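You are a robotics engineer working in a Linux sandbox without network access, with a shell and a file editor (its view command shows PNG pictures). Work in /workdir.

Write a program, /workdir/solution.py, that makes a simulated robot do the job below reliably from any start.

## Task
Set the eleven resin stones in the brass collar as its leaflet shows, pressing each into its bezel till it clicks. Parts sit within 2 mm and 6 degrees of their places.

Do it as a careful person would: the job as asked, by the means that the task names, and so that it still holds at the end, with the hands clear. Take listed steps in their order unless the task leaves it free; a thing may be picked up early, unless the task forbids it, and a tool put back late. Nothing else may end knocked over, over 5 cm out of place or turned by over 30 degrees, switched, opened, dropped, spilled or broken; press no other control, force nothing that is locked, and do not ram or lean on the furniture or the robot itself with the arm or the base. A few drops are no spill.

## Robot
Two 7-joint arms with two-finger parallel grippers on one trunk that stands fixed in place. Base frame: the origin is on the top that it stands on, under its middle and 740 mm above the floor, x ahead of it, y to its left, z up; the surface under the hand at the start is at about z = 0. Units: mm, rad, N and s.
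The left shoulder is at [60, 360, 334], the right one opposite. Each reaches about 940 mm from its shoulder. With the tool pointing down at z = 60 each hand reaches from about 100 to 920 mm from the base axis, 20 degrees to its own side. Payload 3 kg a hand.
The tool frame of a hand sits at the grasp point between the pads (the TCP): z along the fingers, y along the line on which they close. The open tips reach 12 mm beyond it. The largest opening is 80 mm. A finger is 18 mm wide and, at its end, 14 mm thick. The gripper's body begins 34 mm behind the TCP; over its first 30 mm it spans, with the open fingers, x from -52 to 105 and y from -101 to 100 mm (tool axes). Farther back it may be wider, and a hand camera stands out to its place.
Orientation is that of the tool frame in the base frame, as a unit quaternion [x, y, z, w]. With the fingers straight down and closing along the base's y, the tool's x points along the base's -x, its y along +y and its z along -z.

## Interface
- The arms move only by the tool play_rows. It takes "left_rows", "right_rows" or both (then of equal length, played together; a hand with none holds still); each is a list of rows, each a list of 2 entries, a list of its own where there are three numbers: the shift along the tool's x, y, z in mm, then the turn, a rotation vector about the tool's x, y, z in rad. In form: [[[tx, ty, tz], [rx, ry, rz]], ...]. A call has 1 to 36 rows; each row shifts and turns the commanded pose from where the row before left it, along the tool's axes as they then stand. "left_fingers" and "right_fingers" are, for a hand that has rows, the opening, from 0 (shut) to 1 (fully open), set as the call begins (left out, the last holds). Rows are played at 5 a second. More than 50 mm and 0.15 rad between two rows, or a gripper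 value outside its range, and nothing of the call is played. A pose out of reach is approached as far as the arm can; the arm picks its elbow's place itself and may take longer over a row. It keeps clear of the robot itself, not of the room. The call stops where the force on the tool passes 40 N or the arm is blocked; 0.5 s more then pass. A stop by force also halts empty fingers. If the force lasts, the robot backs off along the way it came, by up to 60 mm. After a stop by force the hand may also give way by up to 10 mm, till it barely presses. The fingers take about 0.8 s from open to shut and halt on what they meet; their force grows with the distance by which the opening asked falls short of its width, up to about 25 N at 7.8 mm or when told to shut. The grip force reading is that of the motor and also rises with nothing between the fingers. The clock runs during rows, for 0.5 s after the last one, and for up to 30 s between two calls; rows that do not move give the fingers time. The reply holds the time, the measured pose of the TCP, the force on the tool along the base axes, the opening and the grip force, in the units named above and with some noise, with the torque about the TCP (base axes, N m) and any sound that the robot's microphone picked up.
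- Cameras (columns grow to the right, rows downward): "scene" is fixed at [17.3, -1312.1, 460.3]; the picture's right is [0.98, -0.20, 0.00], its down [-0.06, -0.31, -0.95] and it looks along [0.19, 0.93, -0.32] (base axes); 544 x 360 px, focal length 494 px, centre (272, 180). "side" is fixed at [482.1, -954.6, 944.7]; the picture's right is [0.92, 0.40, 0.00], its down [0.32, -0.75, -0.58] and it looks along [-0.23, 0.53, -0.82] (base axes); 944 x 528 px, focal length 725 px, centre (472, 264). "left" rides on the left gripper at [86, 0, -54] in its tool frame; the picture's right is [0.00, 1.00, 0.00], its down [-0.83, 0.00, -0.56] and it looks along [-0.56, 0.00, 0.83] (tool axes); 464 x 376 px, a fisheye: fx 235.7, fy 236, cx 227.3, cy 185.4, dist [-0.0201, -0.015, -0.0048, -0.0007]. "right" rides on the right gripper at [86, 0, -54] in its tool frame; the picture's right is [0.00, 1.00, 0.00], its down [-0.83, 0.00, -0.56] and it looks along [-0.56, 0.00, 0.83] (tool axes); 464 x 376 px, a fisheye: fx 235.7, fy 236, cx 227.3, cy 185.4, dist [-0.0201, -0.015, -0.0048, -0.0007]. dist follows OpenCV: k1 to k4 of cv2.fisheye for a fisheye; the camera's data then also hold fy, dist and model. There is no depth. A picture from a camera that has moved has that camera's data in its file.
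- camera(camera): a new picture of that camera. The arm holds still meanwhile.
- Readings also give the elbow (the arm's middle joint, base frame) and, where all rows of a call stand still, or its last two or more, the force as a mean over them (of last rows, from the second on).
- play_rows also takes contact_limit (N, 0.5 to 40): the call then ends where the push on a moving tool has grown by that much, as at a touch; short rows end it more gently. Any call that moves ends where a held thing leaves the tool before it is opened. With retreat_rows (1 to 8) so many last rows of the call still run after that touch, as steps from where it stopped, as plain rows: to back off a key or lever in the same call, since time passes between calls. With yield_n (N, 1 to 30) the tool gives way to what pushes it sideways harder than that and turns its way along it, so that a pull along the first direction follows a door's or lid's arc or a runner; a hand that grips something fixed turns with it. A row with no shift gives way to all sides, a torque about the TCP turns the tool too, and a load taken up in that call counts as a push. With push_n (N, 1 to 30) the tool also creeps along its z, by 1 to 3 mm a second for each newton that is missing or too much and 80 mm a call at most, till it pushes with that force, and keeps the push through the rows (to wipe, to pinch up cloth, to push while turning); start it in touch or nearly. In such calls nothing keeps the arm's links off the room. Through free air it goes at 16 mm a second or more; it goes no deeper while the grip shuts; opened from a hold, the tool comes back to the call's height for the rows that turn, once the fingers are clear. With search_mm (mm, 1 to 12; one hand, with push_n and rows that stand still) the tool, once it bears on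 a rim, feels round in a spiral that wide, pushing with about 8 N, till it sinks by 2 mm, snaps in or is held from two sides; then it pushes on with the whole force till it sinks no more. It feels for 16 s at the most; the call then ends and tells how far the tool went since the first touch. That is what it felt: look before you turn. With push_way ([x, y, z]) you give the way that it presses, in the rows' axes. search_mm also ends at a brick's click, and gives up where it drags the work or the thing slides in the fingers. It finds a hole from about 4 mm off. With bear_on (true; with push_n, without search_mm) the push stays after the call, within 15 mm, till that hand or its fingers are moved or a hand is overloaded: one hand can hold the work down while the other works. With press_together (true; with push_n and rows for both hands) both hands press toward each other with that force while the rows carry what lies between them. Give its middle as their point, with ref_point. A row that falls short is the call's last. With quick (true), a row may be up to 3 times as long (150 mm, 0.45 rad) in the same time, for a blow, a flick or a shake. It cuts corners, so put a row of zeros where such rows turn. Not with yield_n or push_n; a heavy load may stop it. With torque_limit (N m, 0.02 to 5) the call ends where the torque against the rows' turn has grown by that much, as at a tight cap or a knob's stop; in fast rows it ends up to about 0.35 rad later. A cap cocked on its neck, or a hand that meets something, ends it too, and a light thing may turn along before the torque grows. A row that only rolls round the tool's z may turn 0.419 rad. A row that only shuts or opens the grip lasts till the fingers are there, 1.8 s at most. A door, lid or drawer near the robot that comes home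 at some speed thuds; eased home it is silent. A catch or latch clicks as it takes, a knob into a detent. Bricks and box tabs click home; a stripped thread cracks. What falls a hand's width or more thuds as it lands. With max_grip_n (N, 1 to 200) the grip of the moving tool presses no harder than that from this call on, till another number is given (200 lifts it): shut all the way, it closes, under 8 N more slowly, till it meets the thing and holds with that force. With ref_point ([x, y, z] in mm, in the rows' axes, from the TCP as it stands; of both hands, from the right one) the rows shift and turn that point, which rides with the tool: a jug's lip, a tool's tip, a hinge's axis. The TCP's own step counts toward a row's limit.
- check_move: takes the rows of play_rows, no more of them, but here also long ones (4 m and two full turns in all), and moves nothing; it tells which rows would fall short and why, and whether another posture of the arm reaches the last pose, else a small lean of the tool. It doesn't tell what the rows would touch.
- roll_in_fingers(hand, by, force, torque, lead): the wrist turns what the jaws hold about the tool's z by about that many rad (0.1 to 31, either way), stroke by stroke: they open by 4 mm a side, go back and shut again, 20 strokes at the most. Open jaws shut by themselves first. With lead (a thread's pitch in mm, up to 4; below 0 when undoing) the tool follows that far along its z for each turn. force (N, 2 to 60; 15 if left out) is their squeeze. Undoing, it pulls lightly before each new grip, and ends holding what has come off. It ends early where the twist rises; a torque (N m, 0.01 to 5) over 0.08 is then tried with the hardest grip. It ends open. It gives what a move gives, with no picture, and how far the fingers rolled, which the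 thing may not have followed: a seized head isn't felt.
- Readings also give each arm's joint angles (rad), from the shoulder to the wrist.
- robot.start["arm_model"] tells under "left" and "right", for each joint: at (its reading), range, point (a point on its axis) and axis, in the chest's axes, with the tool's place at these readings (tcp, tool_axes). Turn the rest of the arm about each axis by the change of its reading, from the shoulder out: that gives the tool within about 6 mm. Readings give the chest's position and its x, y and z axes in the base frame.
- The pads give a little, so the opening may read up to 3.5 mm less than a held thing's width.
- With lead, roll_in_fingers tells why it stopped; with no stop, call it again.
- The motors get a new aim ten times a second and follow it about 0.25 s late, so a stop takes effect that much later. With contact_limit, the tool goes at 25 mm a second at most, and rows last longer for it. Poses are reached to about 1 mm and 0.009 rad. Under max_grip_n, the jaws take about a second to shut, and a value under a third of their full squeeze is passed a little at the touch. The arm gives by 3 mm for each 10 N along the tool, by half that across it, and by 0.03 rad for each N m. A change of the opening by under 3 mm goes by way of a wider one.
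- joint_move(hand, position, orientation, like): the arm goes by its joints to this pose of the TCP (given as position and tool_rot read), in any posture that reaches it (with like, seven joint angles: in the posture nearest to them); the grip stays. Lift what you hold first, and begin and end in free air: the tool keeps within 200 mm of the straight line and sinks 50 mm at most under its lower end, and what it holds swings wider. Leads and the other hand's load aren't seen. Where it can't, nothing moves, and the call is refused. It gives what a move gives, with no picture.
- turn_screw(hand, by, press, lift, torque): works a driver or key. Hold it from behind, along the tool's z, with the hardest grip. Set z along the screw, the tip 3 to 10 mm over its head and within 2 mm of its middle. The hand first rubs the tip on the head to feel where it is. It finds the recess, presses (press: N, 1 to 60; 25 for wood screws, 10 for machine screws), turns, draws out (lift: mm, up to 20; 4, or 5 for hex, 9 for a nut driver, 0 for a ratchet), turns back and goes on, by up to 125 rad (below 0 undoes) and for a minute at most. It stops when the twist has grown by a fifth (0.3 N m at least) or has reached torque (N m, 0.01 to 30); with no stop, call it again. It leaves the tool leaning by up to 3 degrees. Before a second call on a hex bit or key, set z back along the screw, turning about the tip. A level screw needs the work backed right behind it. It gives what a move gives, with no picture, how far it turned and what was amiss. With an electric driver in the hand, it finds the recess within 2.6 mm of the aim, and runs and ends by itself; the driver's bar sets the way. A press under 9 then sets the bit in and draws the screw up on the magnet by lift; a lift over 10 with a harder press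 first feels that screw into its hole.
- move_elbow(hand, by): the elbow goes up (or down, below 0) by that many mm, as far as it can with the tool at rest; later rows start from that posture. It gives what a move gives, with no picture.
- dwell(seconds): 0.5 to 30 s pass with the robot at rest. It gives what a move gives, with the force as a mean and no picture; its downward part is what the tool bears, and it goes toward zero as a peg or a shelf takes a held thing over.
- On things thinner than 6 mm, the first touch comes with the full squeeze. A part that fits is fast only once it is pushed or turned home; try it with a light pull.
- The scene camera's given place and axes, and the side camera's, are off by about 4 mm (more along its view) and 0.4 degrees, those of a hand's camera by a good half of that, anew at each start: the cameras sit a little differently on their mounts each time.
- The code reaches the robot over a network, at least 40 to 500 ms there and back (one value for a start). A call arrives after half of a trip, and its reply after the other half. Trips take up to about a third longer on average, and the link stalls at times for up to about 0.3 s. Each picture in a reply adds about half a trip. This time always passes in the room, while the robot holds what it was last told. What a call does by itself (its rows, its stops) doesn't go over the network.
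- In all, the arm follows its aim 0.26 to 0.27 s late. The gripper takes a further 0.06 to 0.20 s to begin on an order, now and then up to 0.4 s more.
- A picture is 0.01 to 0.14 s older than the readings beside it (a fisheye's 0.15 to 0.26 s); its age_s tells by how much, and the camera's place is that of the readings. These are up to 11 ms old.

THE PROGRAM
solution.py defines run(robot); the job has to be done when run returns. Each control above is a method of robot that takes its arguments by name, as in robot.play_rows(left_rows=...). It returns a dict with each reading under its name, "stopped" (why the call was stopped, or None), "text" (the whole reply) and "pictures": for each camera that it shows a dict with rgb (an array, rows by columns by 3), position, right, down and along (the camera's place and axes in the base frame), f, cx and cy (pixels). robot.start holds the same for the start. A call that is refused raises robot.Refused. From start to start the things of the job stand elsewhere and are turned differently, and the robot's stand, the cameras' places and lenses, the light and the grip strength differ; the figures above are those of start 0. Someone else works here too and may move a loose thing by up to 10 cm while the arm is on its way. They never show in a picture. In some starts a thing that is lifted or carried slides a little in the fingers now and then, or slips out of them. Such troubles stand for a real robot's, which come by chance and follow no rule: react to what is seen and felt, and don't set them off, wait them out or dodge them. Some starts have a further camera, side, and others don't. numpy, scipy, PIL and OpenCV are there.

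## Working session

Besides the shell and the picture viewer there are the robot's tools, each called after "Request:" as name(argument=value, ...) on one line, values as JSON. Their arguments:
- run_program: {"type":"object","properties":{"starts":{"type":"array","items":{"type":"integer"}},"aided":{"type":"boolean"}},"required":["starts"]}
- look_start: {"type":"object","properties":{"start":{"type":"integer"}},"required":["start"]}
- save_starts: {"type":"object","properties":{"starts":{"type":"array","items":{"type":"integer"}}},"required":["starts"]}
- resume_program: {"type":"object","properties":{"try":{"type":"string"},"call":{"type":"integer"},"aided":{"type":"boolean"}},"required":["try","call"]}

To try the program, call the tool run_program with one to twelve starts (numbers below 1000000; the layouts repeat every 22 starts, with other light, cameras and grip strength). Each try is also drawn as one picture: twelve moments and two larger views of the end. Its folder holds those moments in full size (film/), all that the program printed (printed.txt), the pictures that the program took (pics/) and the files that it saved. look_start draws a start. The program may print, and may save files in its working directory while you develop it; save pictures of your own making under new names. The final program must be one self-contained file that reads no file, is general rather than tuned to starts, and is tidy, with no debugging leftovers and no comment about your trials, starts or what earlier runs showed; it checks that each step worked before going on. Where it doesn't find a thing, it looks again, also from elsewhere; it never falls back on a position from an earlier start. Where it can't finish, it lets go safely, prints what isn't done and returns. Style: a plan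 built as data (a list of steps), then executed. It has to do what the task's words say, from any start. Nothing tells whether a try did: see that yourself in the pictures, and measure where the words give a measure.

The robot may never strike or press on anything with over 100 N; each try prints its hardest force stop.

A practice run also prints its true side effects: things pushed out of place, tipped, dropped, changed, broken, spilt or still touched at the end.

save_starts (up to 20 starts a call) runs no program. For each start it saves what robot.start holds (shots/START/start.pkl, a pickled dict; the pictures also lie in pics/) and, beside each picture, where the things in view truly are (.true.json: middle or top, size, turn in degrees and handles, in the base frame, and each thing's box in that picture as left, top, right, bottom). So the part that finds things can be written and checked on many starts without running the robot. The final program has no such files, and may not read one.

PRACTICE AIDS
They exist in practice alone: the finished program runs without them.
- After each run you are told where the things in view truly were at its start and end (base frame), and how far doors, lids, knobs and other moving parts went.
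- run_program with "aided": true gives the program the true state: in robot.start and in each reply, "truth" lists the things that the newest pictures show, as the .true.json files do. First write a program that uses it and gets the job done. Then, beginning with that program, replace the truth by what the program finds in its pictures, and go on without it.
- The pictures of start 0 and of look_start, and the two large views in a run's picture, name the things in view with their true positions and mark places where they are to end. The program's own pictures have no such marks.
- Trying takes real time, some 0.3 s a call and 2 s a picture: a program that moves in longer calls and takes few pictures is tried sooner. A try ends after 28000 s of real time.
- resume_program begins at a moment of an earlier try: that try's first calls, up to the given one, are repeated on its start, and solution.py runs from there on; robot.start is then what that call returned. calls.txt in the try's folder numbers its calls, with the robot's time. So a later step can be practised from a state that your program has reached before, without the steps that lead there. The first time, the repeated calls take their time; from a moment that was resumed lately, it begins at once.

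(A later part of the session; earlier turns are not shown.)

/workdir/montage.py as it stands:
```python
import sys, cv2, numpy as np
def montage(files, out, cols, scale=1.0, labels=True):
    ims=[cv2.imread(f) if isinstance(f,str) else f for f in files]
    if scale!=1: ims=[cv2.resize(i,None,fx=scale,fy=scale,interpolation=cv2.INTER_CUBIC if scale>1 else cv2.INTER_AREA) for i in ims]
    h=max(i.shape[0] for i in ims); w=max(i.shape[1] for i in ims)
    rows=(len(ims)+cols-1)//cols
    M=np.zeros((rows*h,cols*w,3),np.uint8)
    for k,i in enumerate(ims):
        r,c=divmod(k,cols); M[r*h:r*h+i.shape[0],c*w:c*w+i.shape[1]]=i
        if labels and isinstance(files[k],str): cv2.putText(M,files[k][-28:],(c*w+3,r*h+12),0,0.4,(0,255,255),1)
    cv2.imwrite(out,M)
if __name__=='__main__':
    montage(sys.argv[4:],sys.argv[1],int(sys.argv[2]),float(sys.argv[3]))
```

View /workdir/v/scene.png

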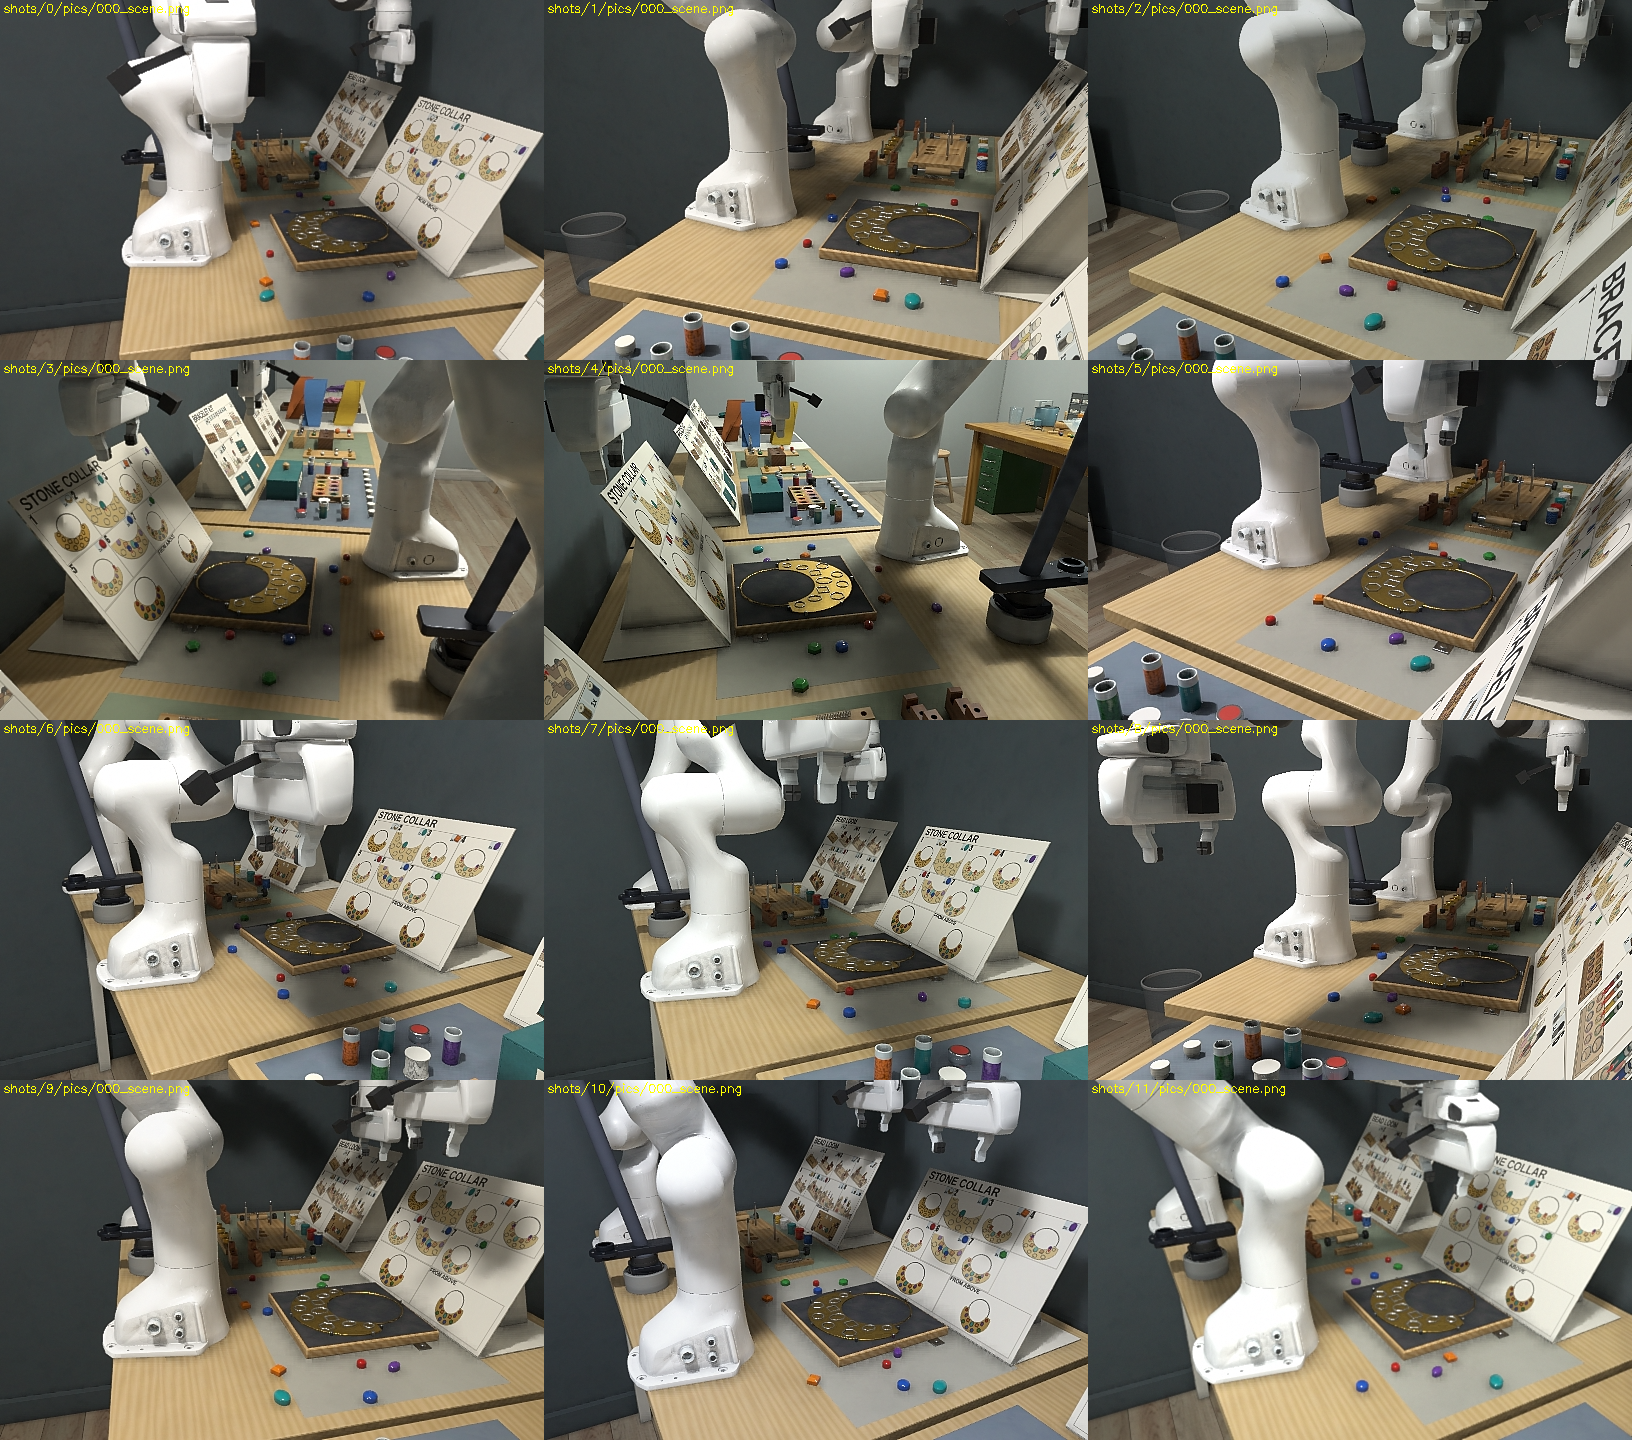

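View /workdir/v/side.png

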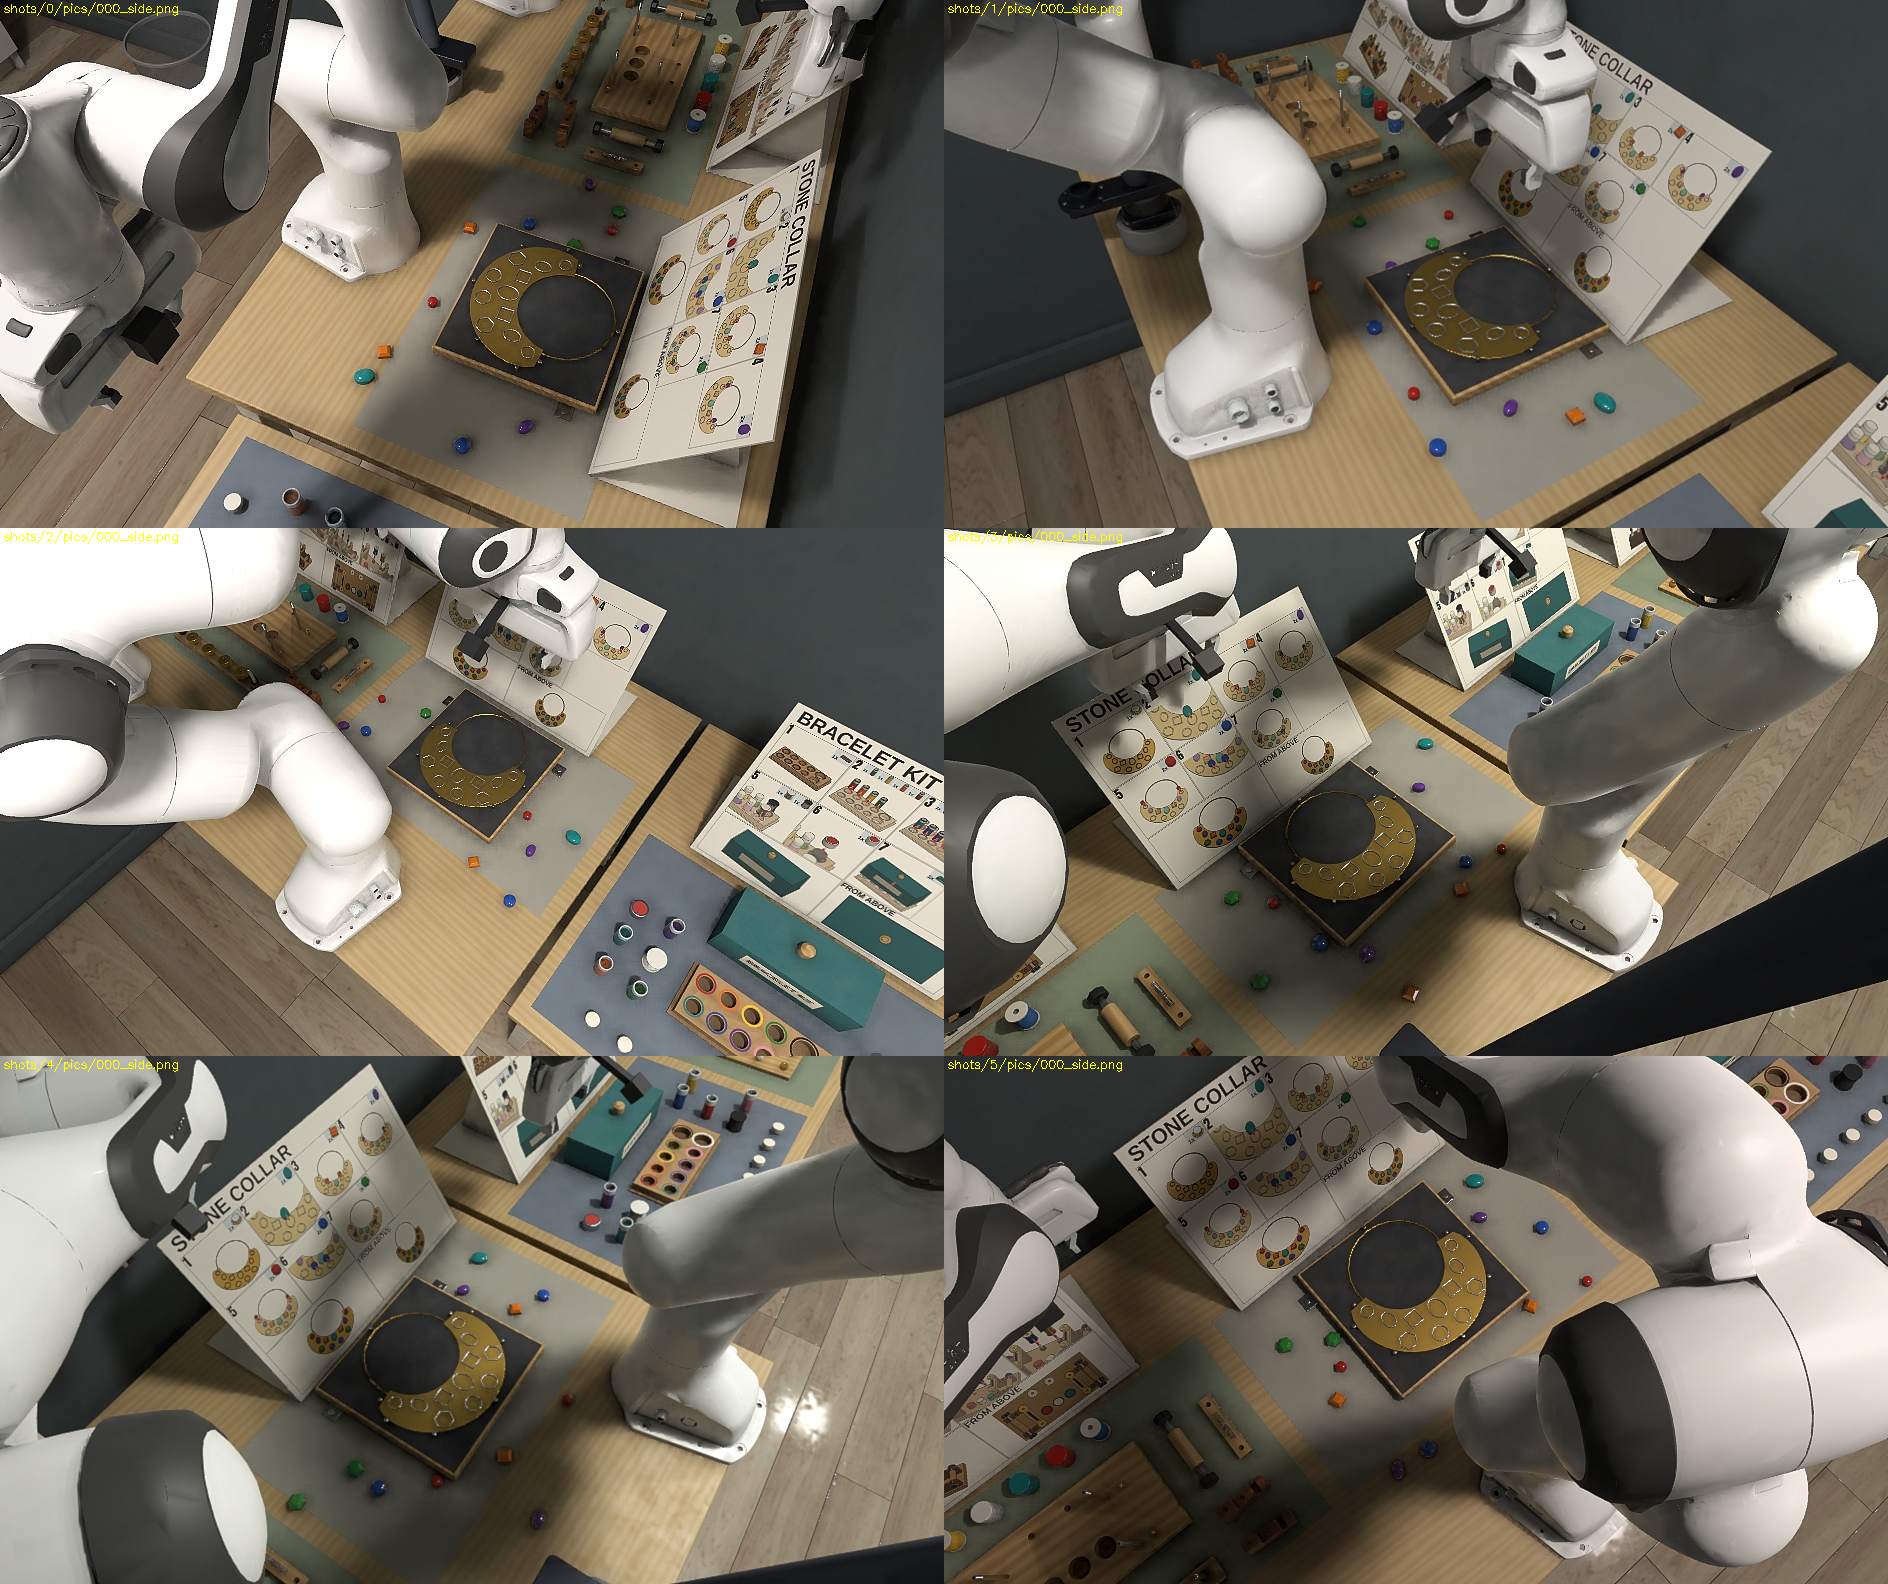

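```bash
cd /workdir; python3 montage.py v/side.png 2 1 shots/{6..11}/pics/000_side.png; python3 montage.py v/right.png 3 1.3 shots/{1,2,3,4,5,9,10,11}/pics/000_right.png; grep -h -o '{"name": "brass collar"[^}]*}' shots/*/pics/*.true.json | head -3;  grep -h -o '{"name": "collar leaflet"[^}]*}' shots/*/pics/*.true.json | head -3
```

```text
{"name": "brass collar", "centre": [358.0, -390.0, 23.0], "size": [214.0, 219.0, 7.0], "yaw": -90.0, "tilt": 0, "foot_top_z": [19.0, 27.0], "box": [-9, -48, 120, 88]}
{"name": "brass collar", "centre": [358.0, -390.0, 23.0], "size": [214.0, 219.0, 7.0], "yaw": -90.0, "tilt": 0, "foot_top_z": [19.0, 27.0], "box": [183, 47, 331, 183]}
{"name": "brass collar", "centre": [358.0, -390.0, 23.0], "size": [214.0, 219.0, 7.0], "yaw": -90.0, "tilt": 0, "foot_top_z": [19.0, 27.0], "box": [302, 205, 428, 254]}
{"name": "collar leaflet", "centre": [591.0, -337.0, 133.0], "size": [420.0, 193.0, 265.0], "yaw": -93.0, "tilt": 0, "foot_top_z": [0.0, 265.0], "box": [-20, 30, 204, 276]}
{"name": "collar leaflet", "centre": [591.0, -337.0, 133.0], "size": [420.0, 193.0, 265.0], "yaw": -93.0, "tilt": 0, "foot_top_z": [0.0, 265.0], "box": [144, 185, 399, 328]}
{"name": "collar leaflet", "centre": [591.0, -337.0, 133.0], "size": [420.0, 193.0, 265.0], "yaw": -93.0, "tilt": 0, "foot_top_z": [0.0, 265.0], "box": [436, 83, 544, 304]}
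```

View /workdir/v/side.png

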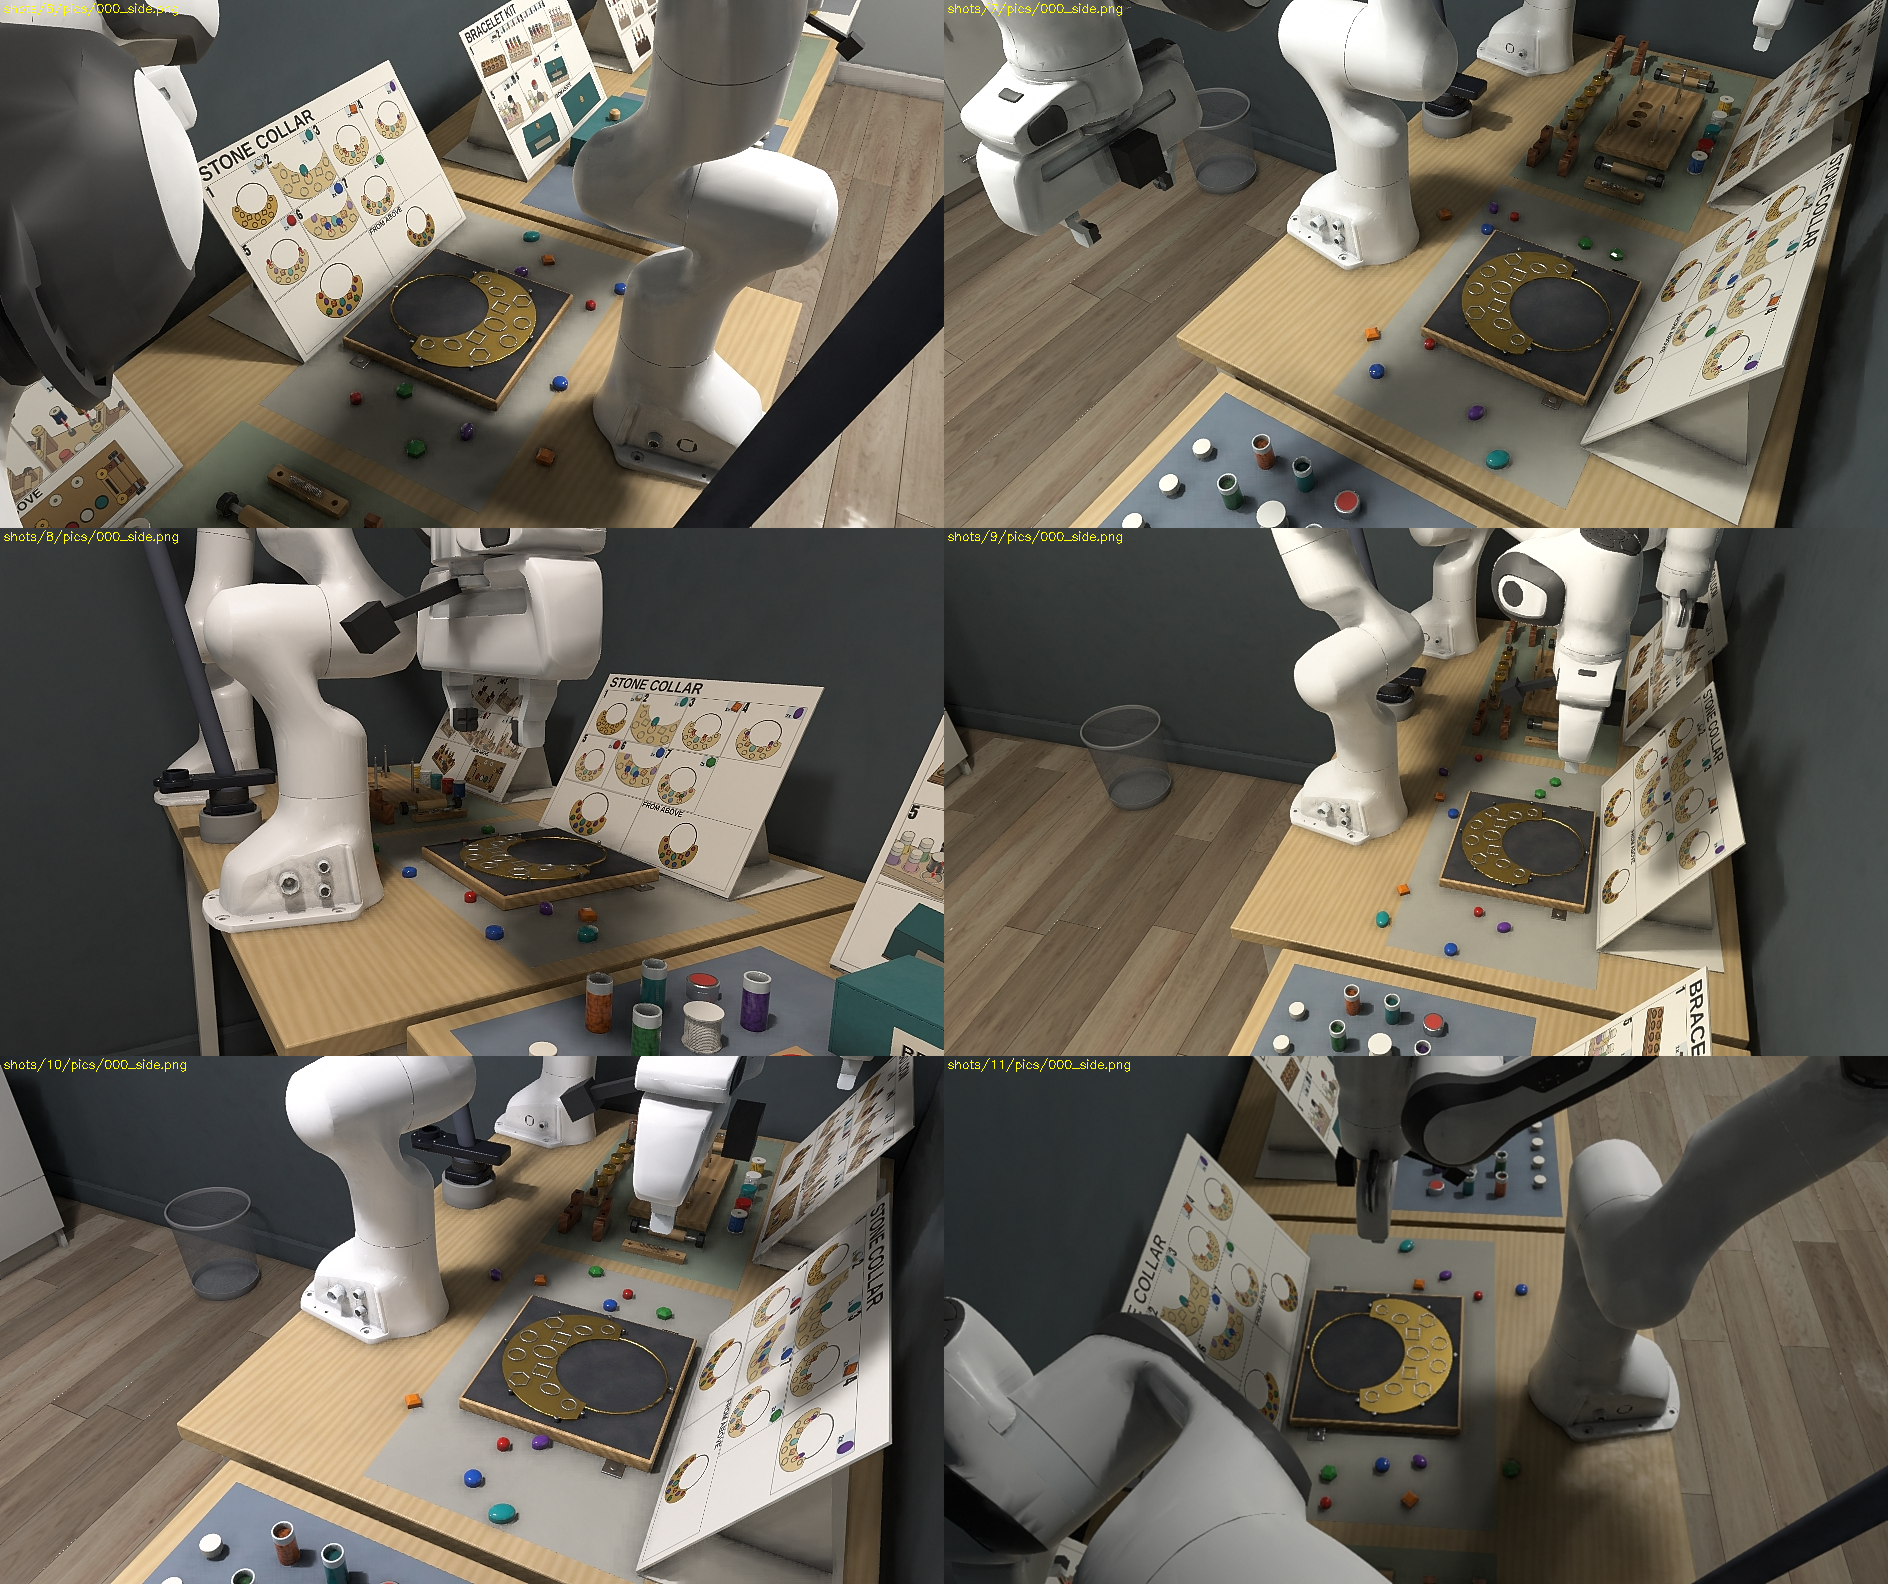

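View /workdir/v/right.png

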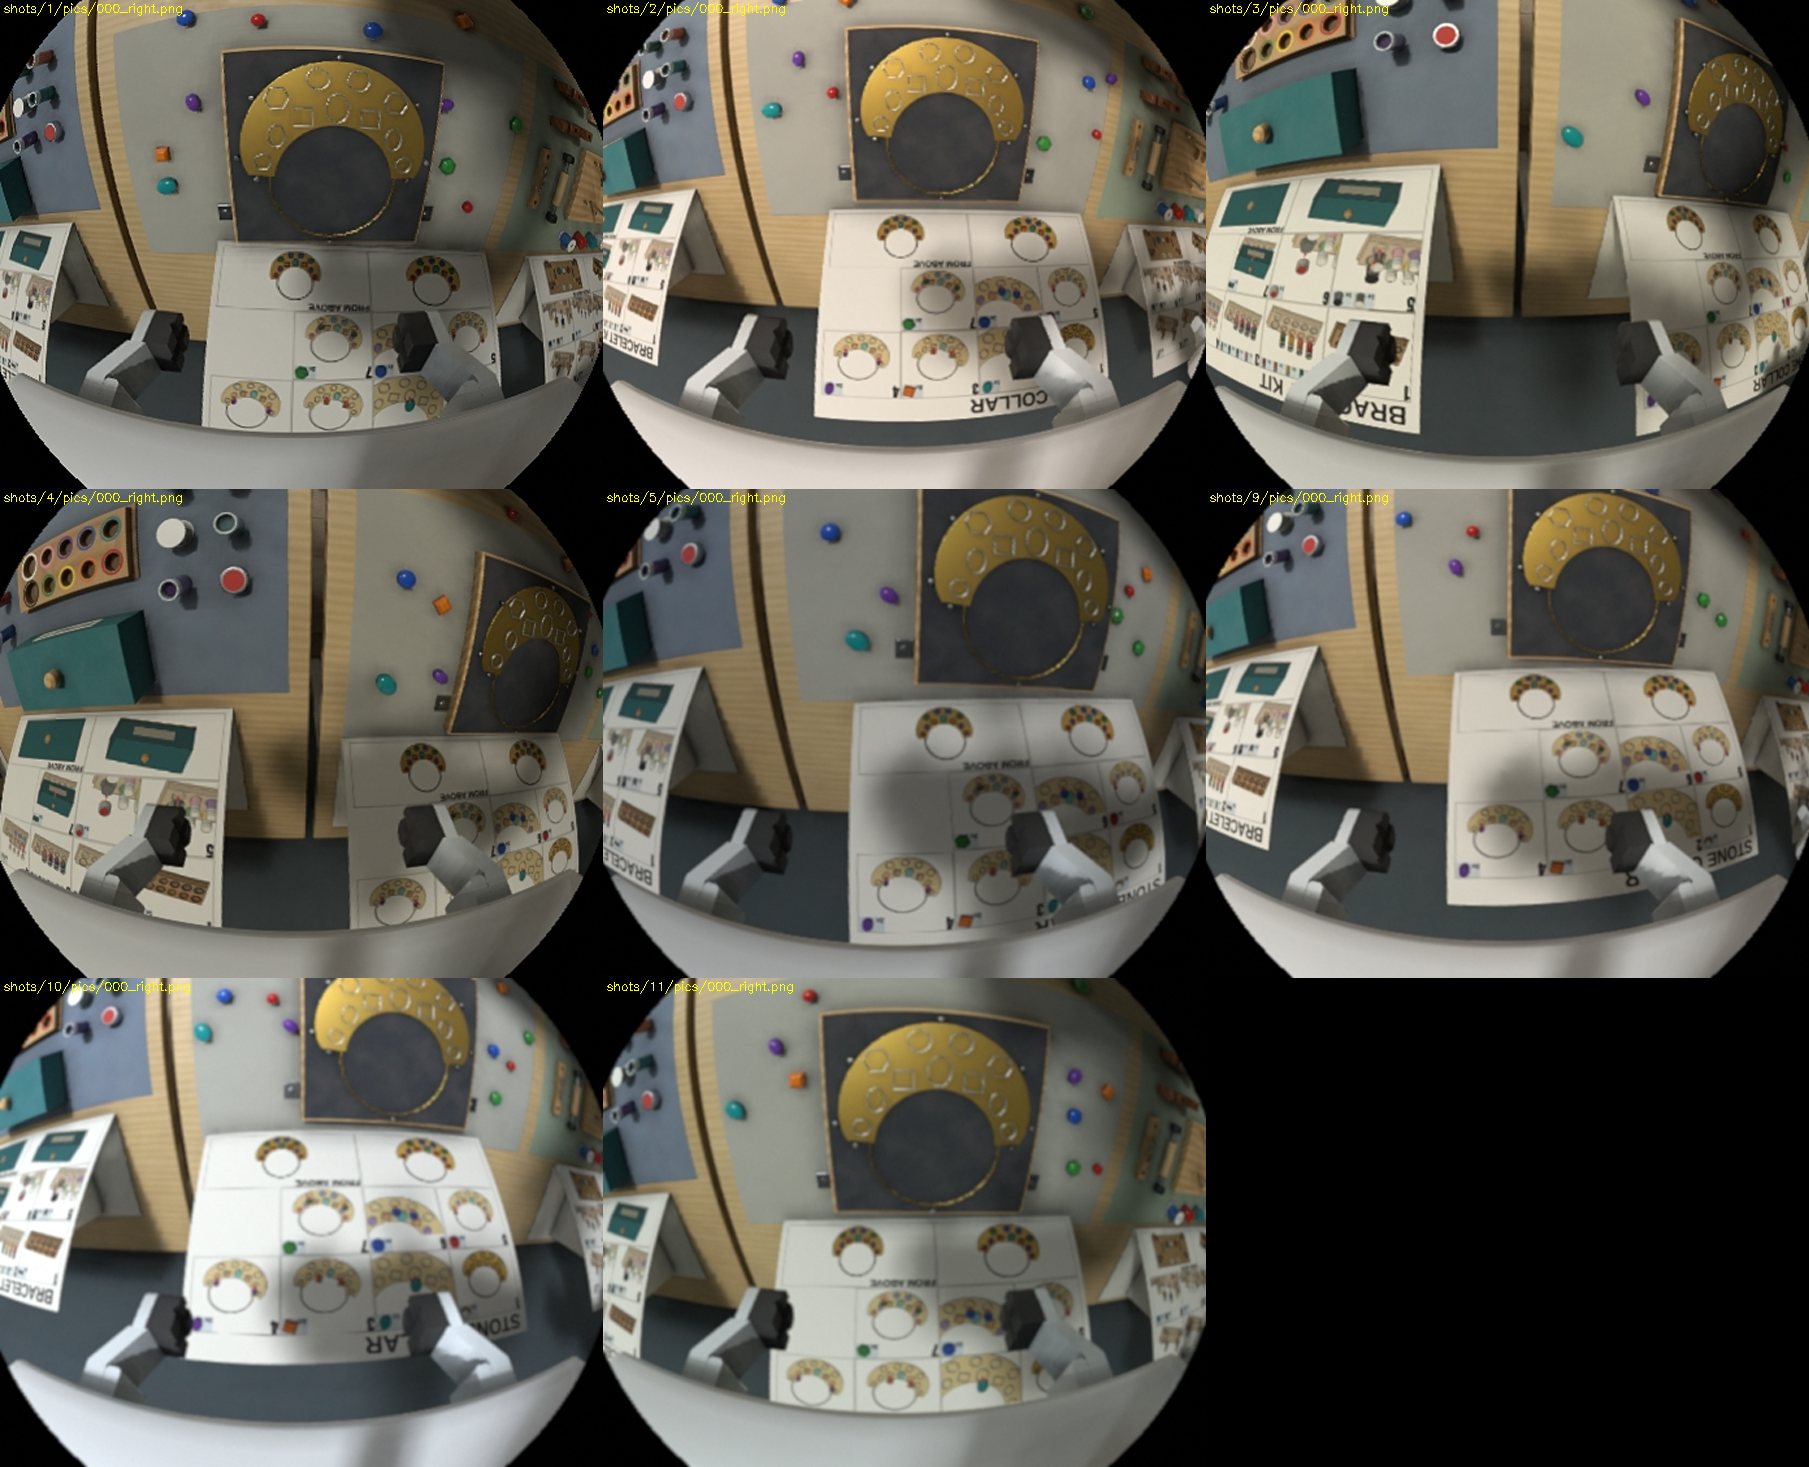

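Request:
save_starts(starts=[12,13,14,15,16,17,18,19,20,21])

```text
shots/12: start.pkl, pics/000_scene.true.json, pics/000_right.true.json, pics/000_left.true.json, pics/000_side.true.json
shots/13: start.pkl, pics/000_scene.true.json, pics/000_right.true.json, pics/000_left.true.json, pics/000_side.true.json
shots/14: start.pkl, pics/000_scene.true.json, pics/000_right.true.json, pics/000_left.true.json, pics/000_side.true.json
shots/15: start.pkl, pics/000_scene.true.json, pics/000_right.true.json, pics/000_left.true.json, pics/000_side.true.json
shots/16: start.pkl, pics/000_scene.true.json, pics/000_right.true.json, pics/000_left.true.json, pics/000_side.true.json
shots/17: start.pkl, pics/000_scene.true.json, pics/000_right.true.json, pics/000_left.true.json, pics/000_side.true.json
shots/18: start.pkl, pics/000_scene.true.json, pics/000_right.true.json, pics/000_left.true.json, pics/000_side.true.json
shots/19: start.pkl, pics/000_scene.true.json, pics/000_right.true.json, pics/000_left.true.json, pics/000_side.true.json
shots/20: start.pkl, pics/000_scene.true.json, pics/000_right.true.json, pics/000_left.true.json, pics/000_side.true.json
shots/21: start.pkl, pics/000_scene.true.json, pics/000_right.true.json, pics/000_left.true.json, pics/000_side.true.json
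```

```bash
cd /workdir; cat > solution.py <<'EOF'
import numpy as np, pickle
from scipy.spatial.transform import Rotation as Rot

def down(yaw=0.0, pitch=0.0):
    return (Rot.from_euler('z', yaw, degrees=True)*Rot.from_quat([0,1,0,0])*Rot.from_euler('y', pitch, degrees=True))

def run(robot):
    st = dict(robot.start)
    log = []
    def pose(h): return np.array(st[h+'_position']), Rot.from_quat(st[h+'_tool_rot'])
    def go(h, p, R, **kw):
        p0, R0 = pose(h)
        p = np.array(p, float)
        rv = (R0.inv()*R).as_rotvec()
        n = int(max(1, np.ceil(np.linalg.norm(p-p0)/40), np.ceil(np.linalg.norm(rv)/0.13)))
        rows = []
        Rc = R0
        for i in range(n):
            rows.append([list(Rc.inv().apply((p-p0)/n)), list(rv/n)])
            Rc = Rc*Rot.from_rotvec(rv/n)
        r = getattr(robot,'play_rows')(**{h+'_rows': rows}, **kw)
        st.update(r)
        print('goal', p, 'got', r[h+'_position'], r['stopped'], list(r['pictures']))
        return r
    def pic(c):
        r = robot.camera(camera=c)
        log.append(r)
        return r
    r = go('right', [400,-390,250], down(0, 0)); print(r['text']); print(r.keys())
    r = pic('right'); print(r['text'])
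    go('right', [450,-340,230], down(0, -20)); pic('right')
    go('right', [500,-270,250], down(0, -10)); pic('right')
    go('right', [500,-400,250], down(0, -10)); pic('right')
    go('right', [440,-400,150], down(0, -10)); pic('right')
    go('right', [360,-390,150], down(0, 0)); pic('right')
    go('right', [340,-390,80], down(0, 0)); pic('right')
    go('right', [340,-390,120], down(0, 30)); pic('right')
    go('right', [310,-390,70], down(0, 30)); pic('right')
    go('right', [310,-390,50], down(0, 0)); pic('right')
    go('right', [310,-390,50], down(0, 0), right_fingers=0.0); pic('right'); pic('side'); pic('scene')
    go('right', [310,-390,150], down(0, 0));
    go('right', [398,-603,150], down(0, 0), right_fingers=1.0); pic('right')
    go('right', [398,-603,50], down(0, 0)); pic('right')
    go('right', [375,-603,30], down(0, 0)); pic('right')
    go('right', [375,-603,200], down(0, 0)); pic('right')
    pickle.dump(log, open('log.pkl','wb'))
EOF
```

```text
(no output)
```

Request:
run_program(starts=[1], aided=true)

```text
start 1: the program ran to its end; ended at 41 s after 33 calls; force stops 0; side effects: none; picture: runs/003_start1/film.png
truly, at the start (base frame, mm): oval teal stone middle [398.0, -603.0, 6.0], turned 8.0 degrees; square orange stone middle [168.0, -234.0, 6.0], turned -56.0 degrees; square orange stone middle [353.0, -601.0, 6.0], turned -92.0 degrees; oval purple stone middle [292.0, -552.0, 6.0], turned -63.0 degrees; oval purple stone middle [286.0, -254.0, 6.0], turned -161.0 degrees; round red stone middle [199.0, -475.0, 6.0], turned -62.0 degrees; round red stone middle [426.0, -187.0, 6.0], turned -80.0 degrees; round blue stone middle [208.0, -350.0, 6.0], turned -101.0 degrees; round blue stone middle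 [185.0, -557.0, 6.0], turned -56.0 degrees; six-sided green stone middle [367.0, -236.0, 6.0], turned -71.0 degrees; six-sided green stone middle [291.0, -130.0, 6.0], turned -38.0 degrees; brass collar middle [358.0, -390.0, 23.0], turned -90.0 degrees; collar leaflet middle [591.0, -337.0, 133.0], turned -93.0 degrees; blue thread spool middle [475.0, 90.0, 18.0], turned -90.0 degrees; loom leaflet middle [614.0, 205.0, 133.0], turned -90.0 degrees; comb bar middle [365.0, -50.0, 10.0], turned -90.0 degrees
truly, at the end (base frame, mm): oval teal stone middle [398.0, -603.0, 6.0], turned 8.0 degrees; square orange stone middle [168.0, -234.0, 6.0], turned -56.0 degrees; square orange stone middle [353.0, -601.0, 6.0], turned -92.0 degrees; oval purple stone middle [292.0, -552.0, 6.0], turned -63.0 degrees; oval purple stone middle [286.0, -254.0, 6.0], turned -161.0 degrees; round red stone middle [199.0, -475.0, 6.0], turned -62.0 degrees; round red stone middle [426.0, -187.0, 6.0], turned -80.0 degrees; round blue stone middle [208.0, -350.0, 6.0], turned -101.0 degrees; round blue stone middle [185.0, -557.0, 6.0], turned -56.0 degrees; six-sided green stone middle [367.0, -236.0, 6.0], turned -71.0 degrees; six-sided green stone middle [291.0, -130.0, 6.0], turned -38.0 degrees; clasp tin middle [290.0, -785.0, 9.0], turned -90.0 degrees; brass collar middle [358.0, -390.0, 23.0], turned -90.0 degrees; teal bead vial middle [230.0, -785.0, 23.0], turned -90.0 degrees; purple bead vial middle [290.0, -845.0, 23.0], turned -90.0 degrees; orange bead vial middle [170.0, -785.0, 23.0], turned -90.0 degrees
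goal [ 400. -390.  250.] got [400.3, -390.3, 246.5] None []
clock: 1.5
left_position: [594.2, -84.0, 311.2]
left_tool_rot: [-0.001, 1.0, 0.0, 0.0]
left_wrist_force: [0.9, 0.3, 1.1]
left_wrist_torque: [0.01, 0.03, -0.01]
left_finger_gap: 80.1
left_grip_force: 0.1
left_joint angles: [0.665, 0.476, 0.037, 1.456, -0.017, 1.21, 0.705]
left_elbow: [231.0, 222.5, 577.2]
right_position: [400.3, -390.3, 246.5]
right_tool_rot: [-0.001, 1.0, -0.001, -0.002]
right_wrist_force: [0.5, 0.1, 0.2]
right_wrist_torque: [0.02, -0.02, 0.01]
right_finger_gap: 80.1
right_grip_force: 0.0
right_joint angles: [0.208, -0.546, -0.319, 2.82, -0.22, 0.859, 0.077]
right_elbow: [-31.4, -404.8, 646.8]
right joints allow a turn about the tool's z of: [2.967, -4.363]
chest position: [0.0, 0.0, 334.0]
chest axes: [[1.0, 0.0, 0.0], [0.0, 1.0, 0.0], [0.0, 0.0, 1.0]]
dict_keys(['stopped', 'text', 'clock', 'left_position', 'left_tool_rot', 'left_wrist_force', 'left_wrist_torque', 'left_finger_gap', 'left_grip_force', 'left_joint angles', 'left_elbow', 'right_position', 'right_tool_rot', 'right_wrist_force', 'right_wrist_torque', 'right_finger_gap', 'right_grip_force', 'right_joint angles', 'right_elbow', "right joints allow a turn about the tool's z of", 'chest position', 'chest axes', 'truth', 'pictures'])
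taken
goal [ 450. -340.  230.] got [447.6, -338.6, 232.4] None []
goal [ 500. -270.  250.] got [499.8, -270.9, 252.3] None []
goal [ 500. -400.  250.] got [502.3, -401.0, 248.6] None []
goal [ 440. -400.  150.] got [443.1, -397.1, 151.9] None []
goal [ 360. -390.  150.] got [355.4, -393.1, 149.2] None []
goal [ 340. -390.   80.] got [341.4, -391.7, 78.5] None []
goal [ 340. -390.  120.] got [340.9, -387.8, 120.5] None []
goal [ 310. -390.   70.] got [311.9, -389.9, 66.9] None []
goal [ 310. -390.   50.] got [307.7, -389.8, 52.6] None []
goal [ 310. -390.   50.] got [309.8, -389.3, 50.1] None []
goal [ 310. -390.  150.] got [310.7, -390.2, 87.1] None []
goal [ 398. -603.  150.] got [395.0, -602.9, 151.9] None []
goal [ 398. -603.   50.] got [397.7, -602.1, 50.2] None []
goal [ 375. -603.   30.] got [375.1, -602.2, 30.7] None []
goal [ 375. -603.  200.] got [378.9, -606.5, 199.5] None []
```

```bash
cd /workdir; ls -R runs/003_start1 | head -80; cat runs/003_start1/calls.txt | cut -c1-250; python3 montage.py v/a.png 2 2 $(ls runs/003_start1/pics/*_right.png | sed -n 2,7p)
```

```text
runs/003_start1:
calls.txt
film
film.png
log.pkl
pics
printed.txt
solution.py

runs/003_start1/film:
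00_0s.png
01_7s.png
02_7s.png
03_12s.png
04_20s.png
05_20s.png
06_25s.png
07_25s.png
08_29s.png
09_36s.png
10_36s.png
11_41s.png

runs/003_start1/pics:
000_left.json
000_left.png
000_right.json
000_right.png
000_scene.json
000_scene.png
000_side.json
000_side.png
002_right.json
002_right.png
004_right.json
004_right.png
007_right.json
007_right.png
009_right.json
009_right.png
012_right.json
012_right.png
014_right.json
014_right.png
016_right.json
016_right.png
019_right.json
019_right.png
021_right.json
021_right.png
024_right.json
024_right.png
026_right.json
026_right.png
027_side.json
027_side.png
028_scene.json
028_scene.png
031_right.json
031_right.png
034_right.json
034_right.png
036_right.json
036_right.png
038_right.json
038_right.png
1 1.5 s play_rows
2 2.0 s camera
3 3.7 s play_rows
4 4.4 s camera
5 6.9 s play_rows
6 7.3 s camera
7 10.0 s play_rows
8 10.5 s camera
9 12.2 s play_rows
10 12.6 s camera
11 14.6 s play_rows
12 15.0 s camera
13 16.8 s play_rows
14 17.3 s camera
15 19.5 s play_rows
16 20.0 s camera
17 21.7 s play_rows
18 22.1 s camera
19 25.0 s play_rows
20 25.5 s camera
21 27.3 s play_rows
22 27.7 s camera
23 28.4 s camera
24 29.1 s camera
25 31.4 s play_rows
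26 33.5 s play_rows
27 33.9 s camera
28 35.6 s play_rows
29 36.2 s camera
30 37.6 s play_rows
31 38.1 s camera
32 40.2 s play_rows
33 40.6 s camera
```

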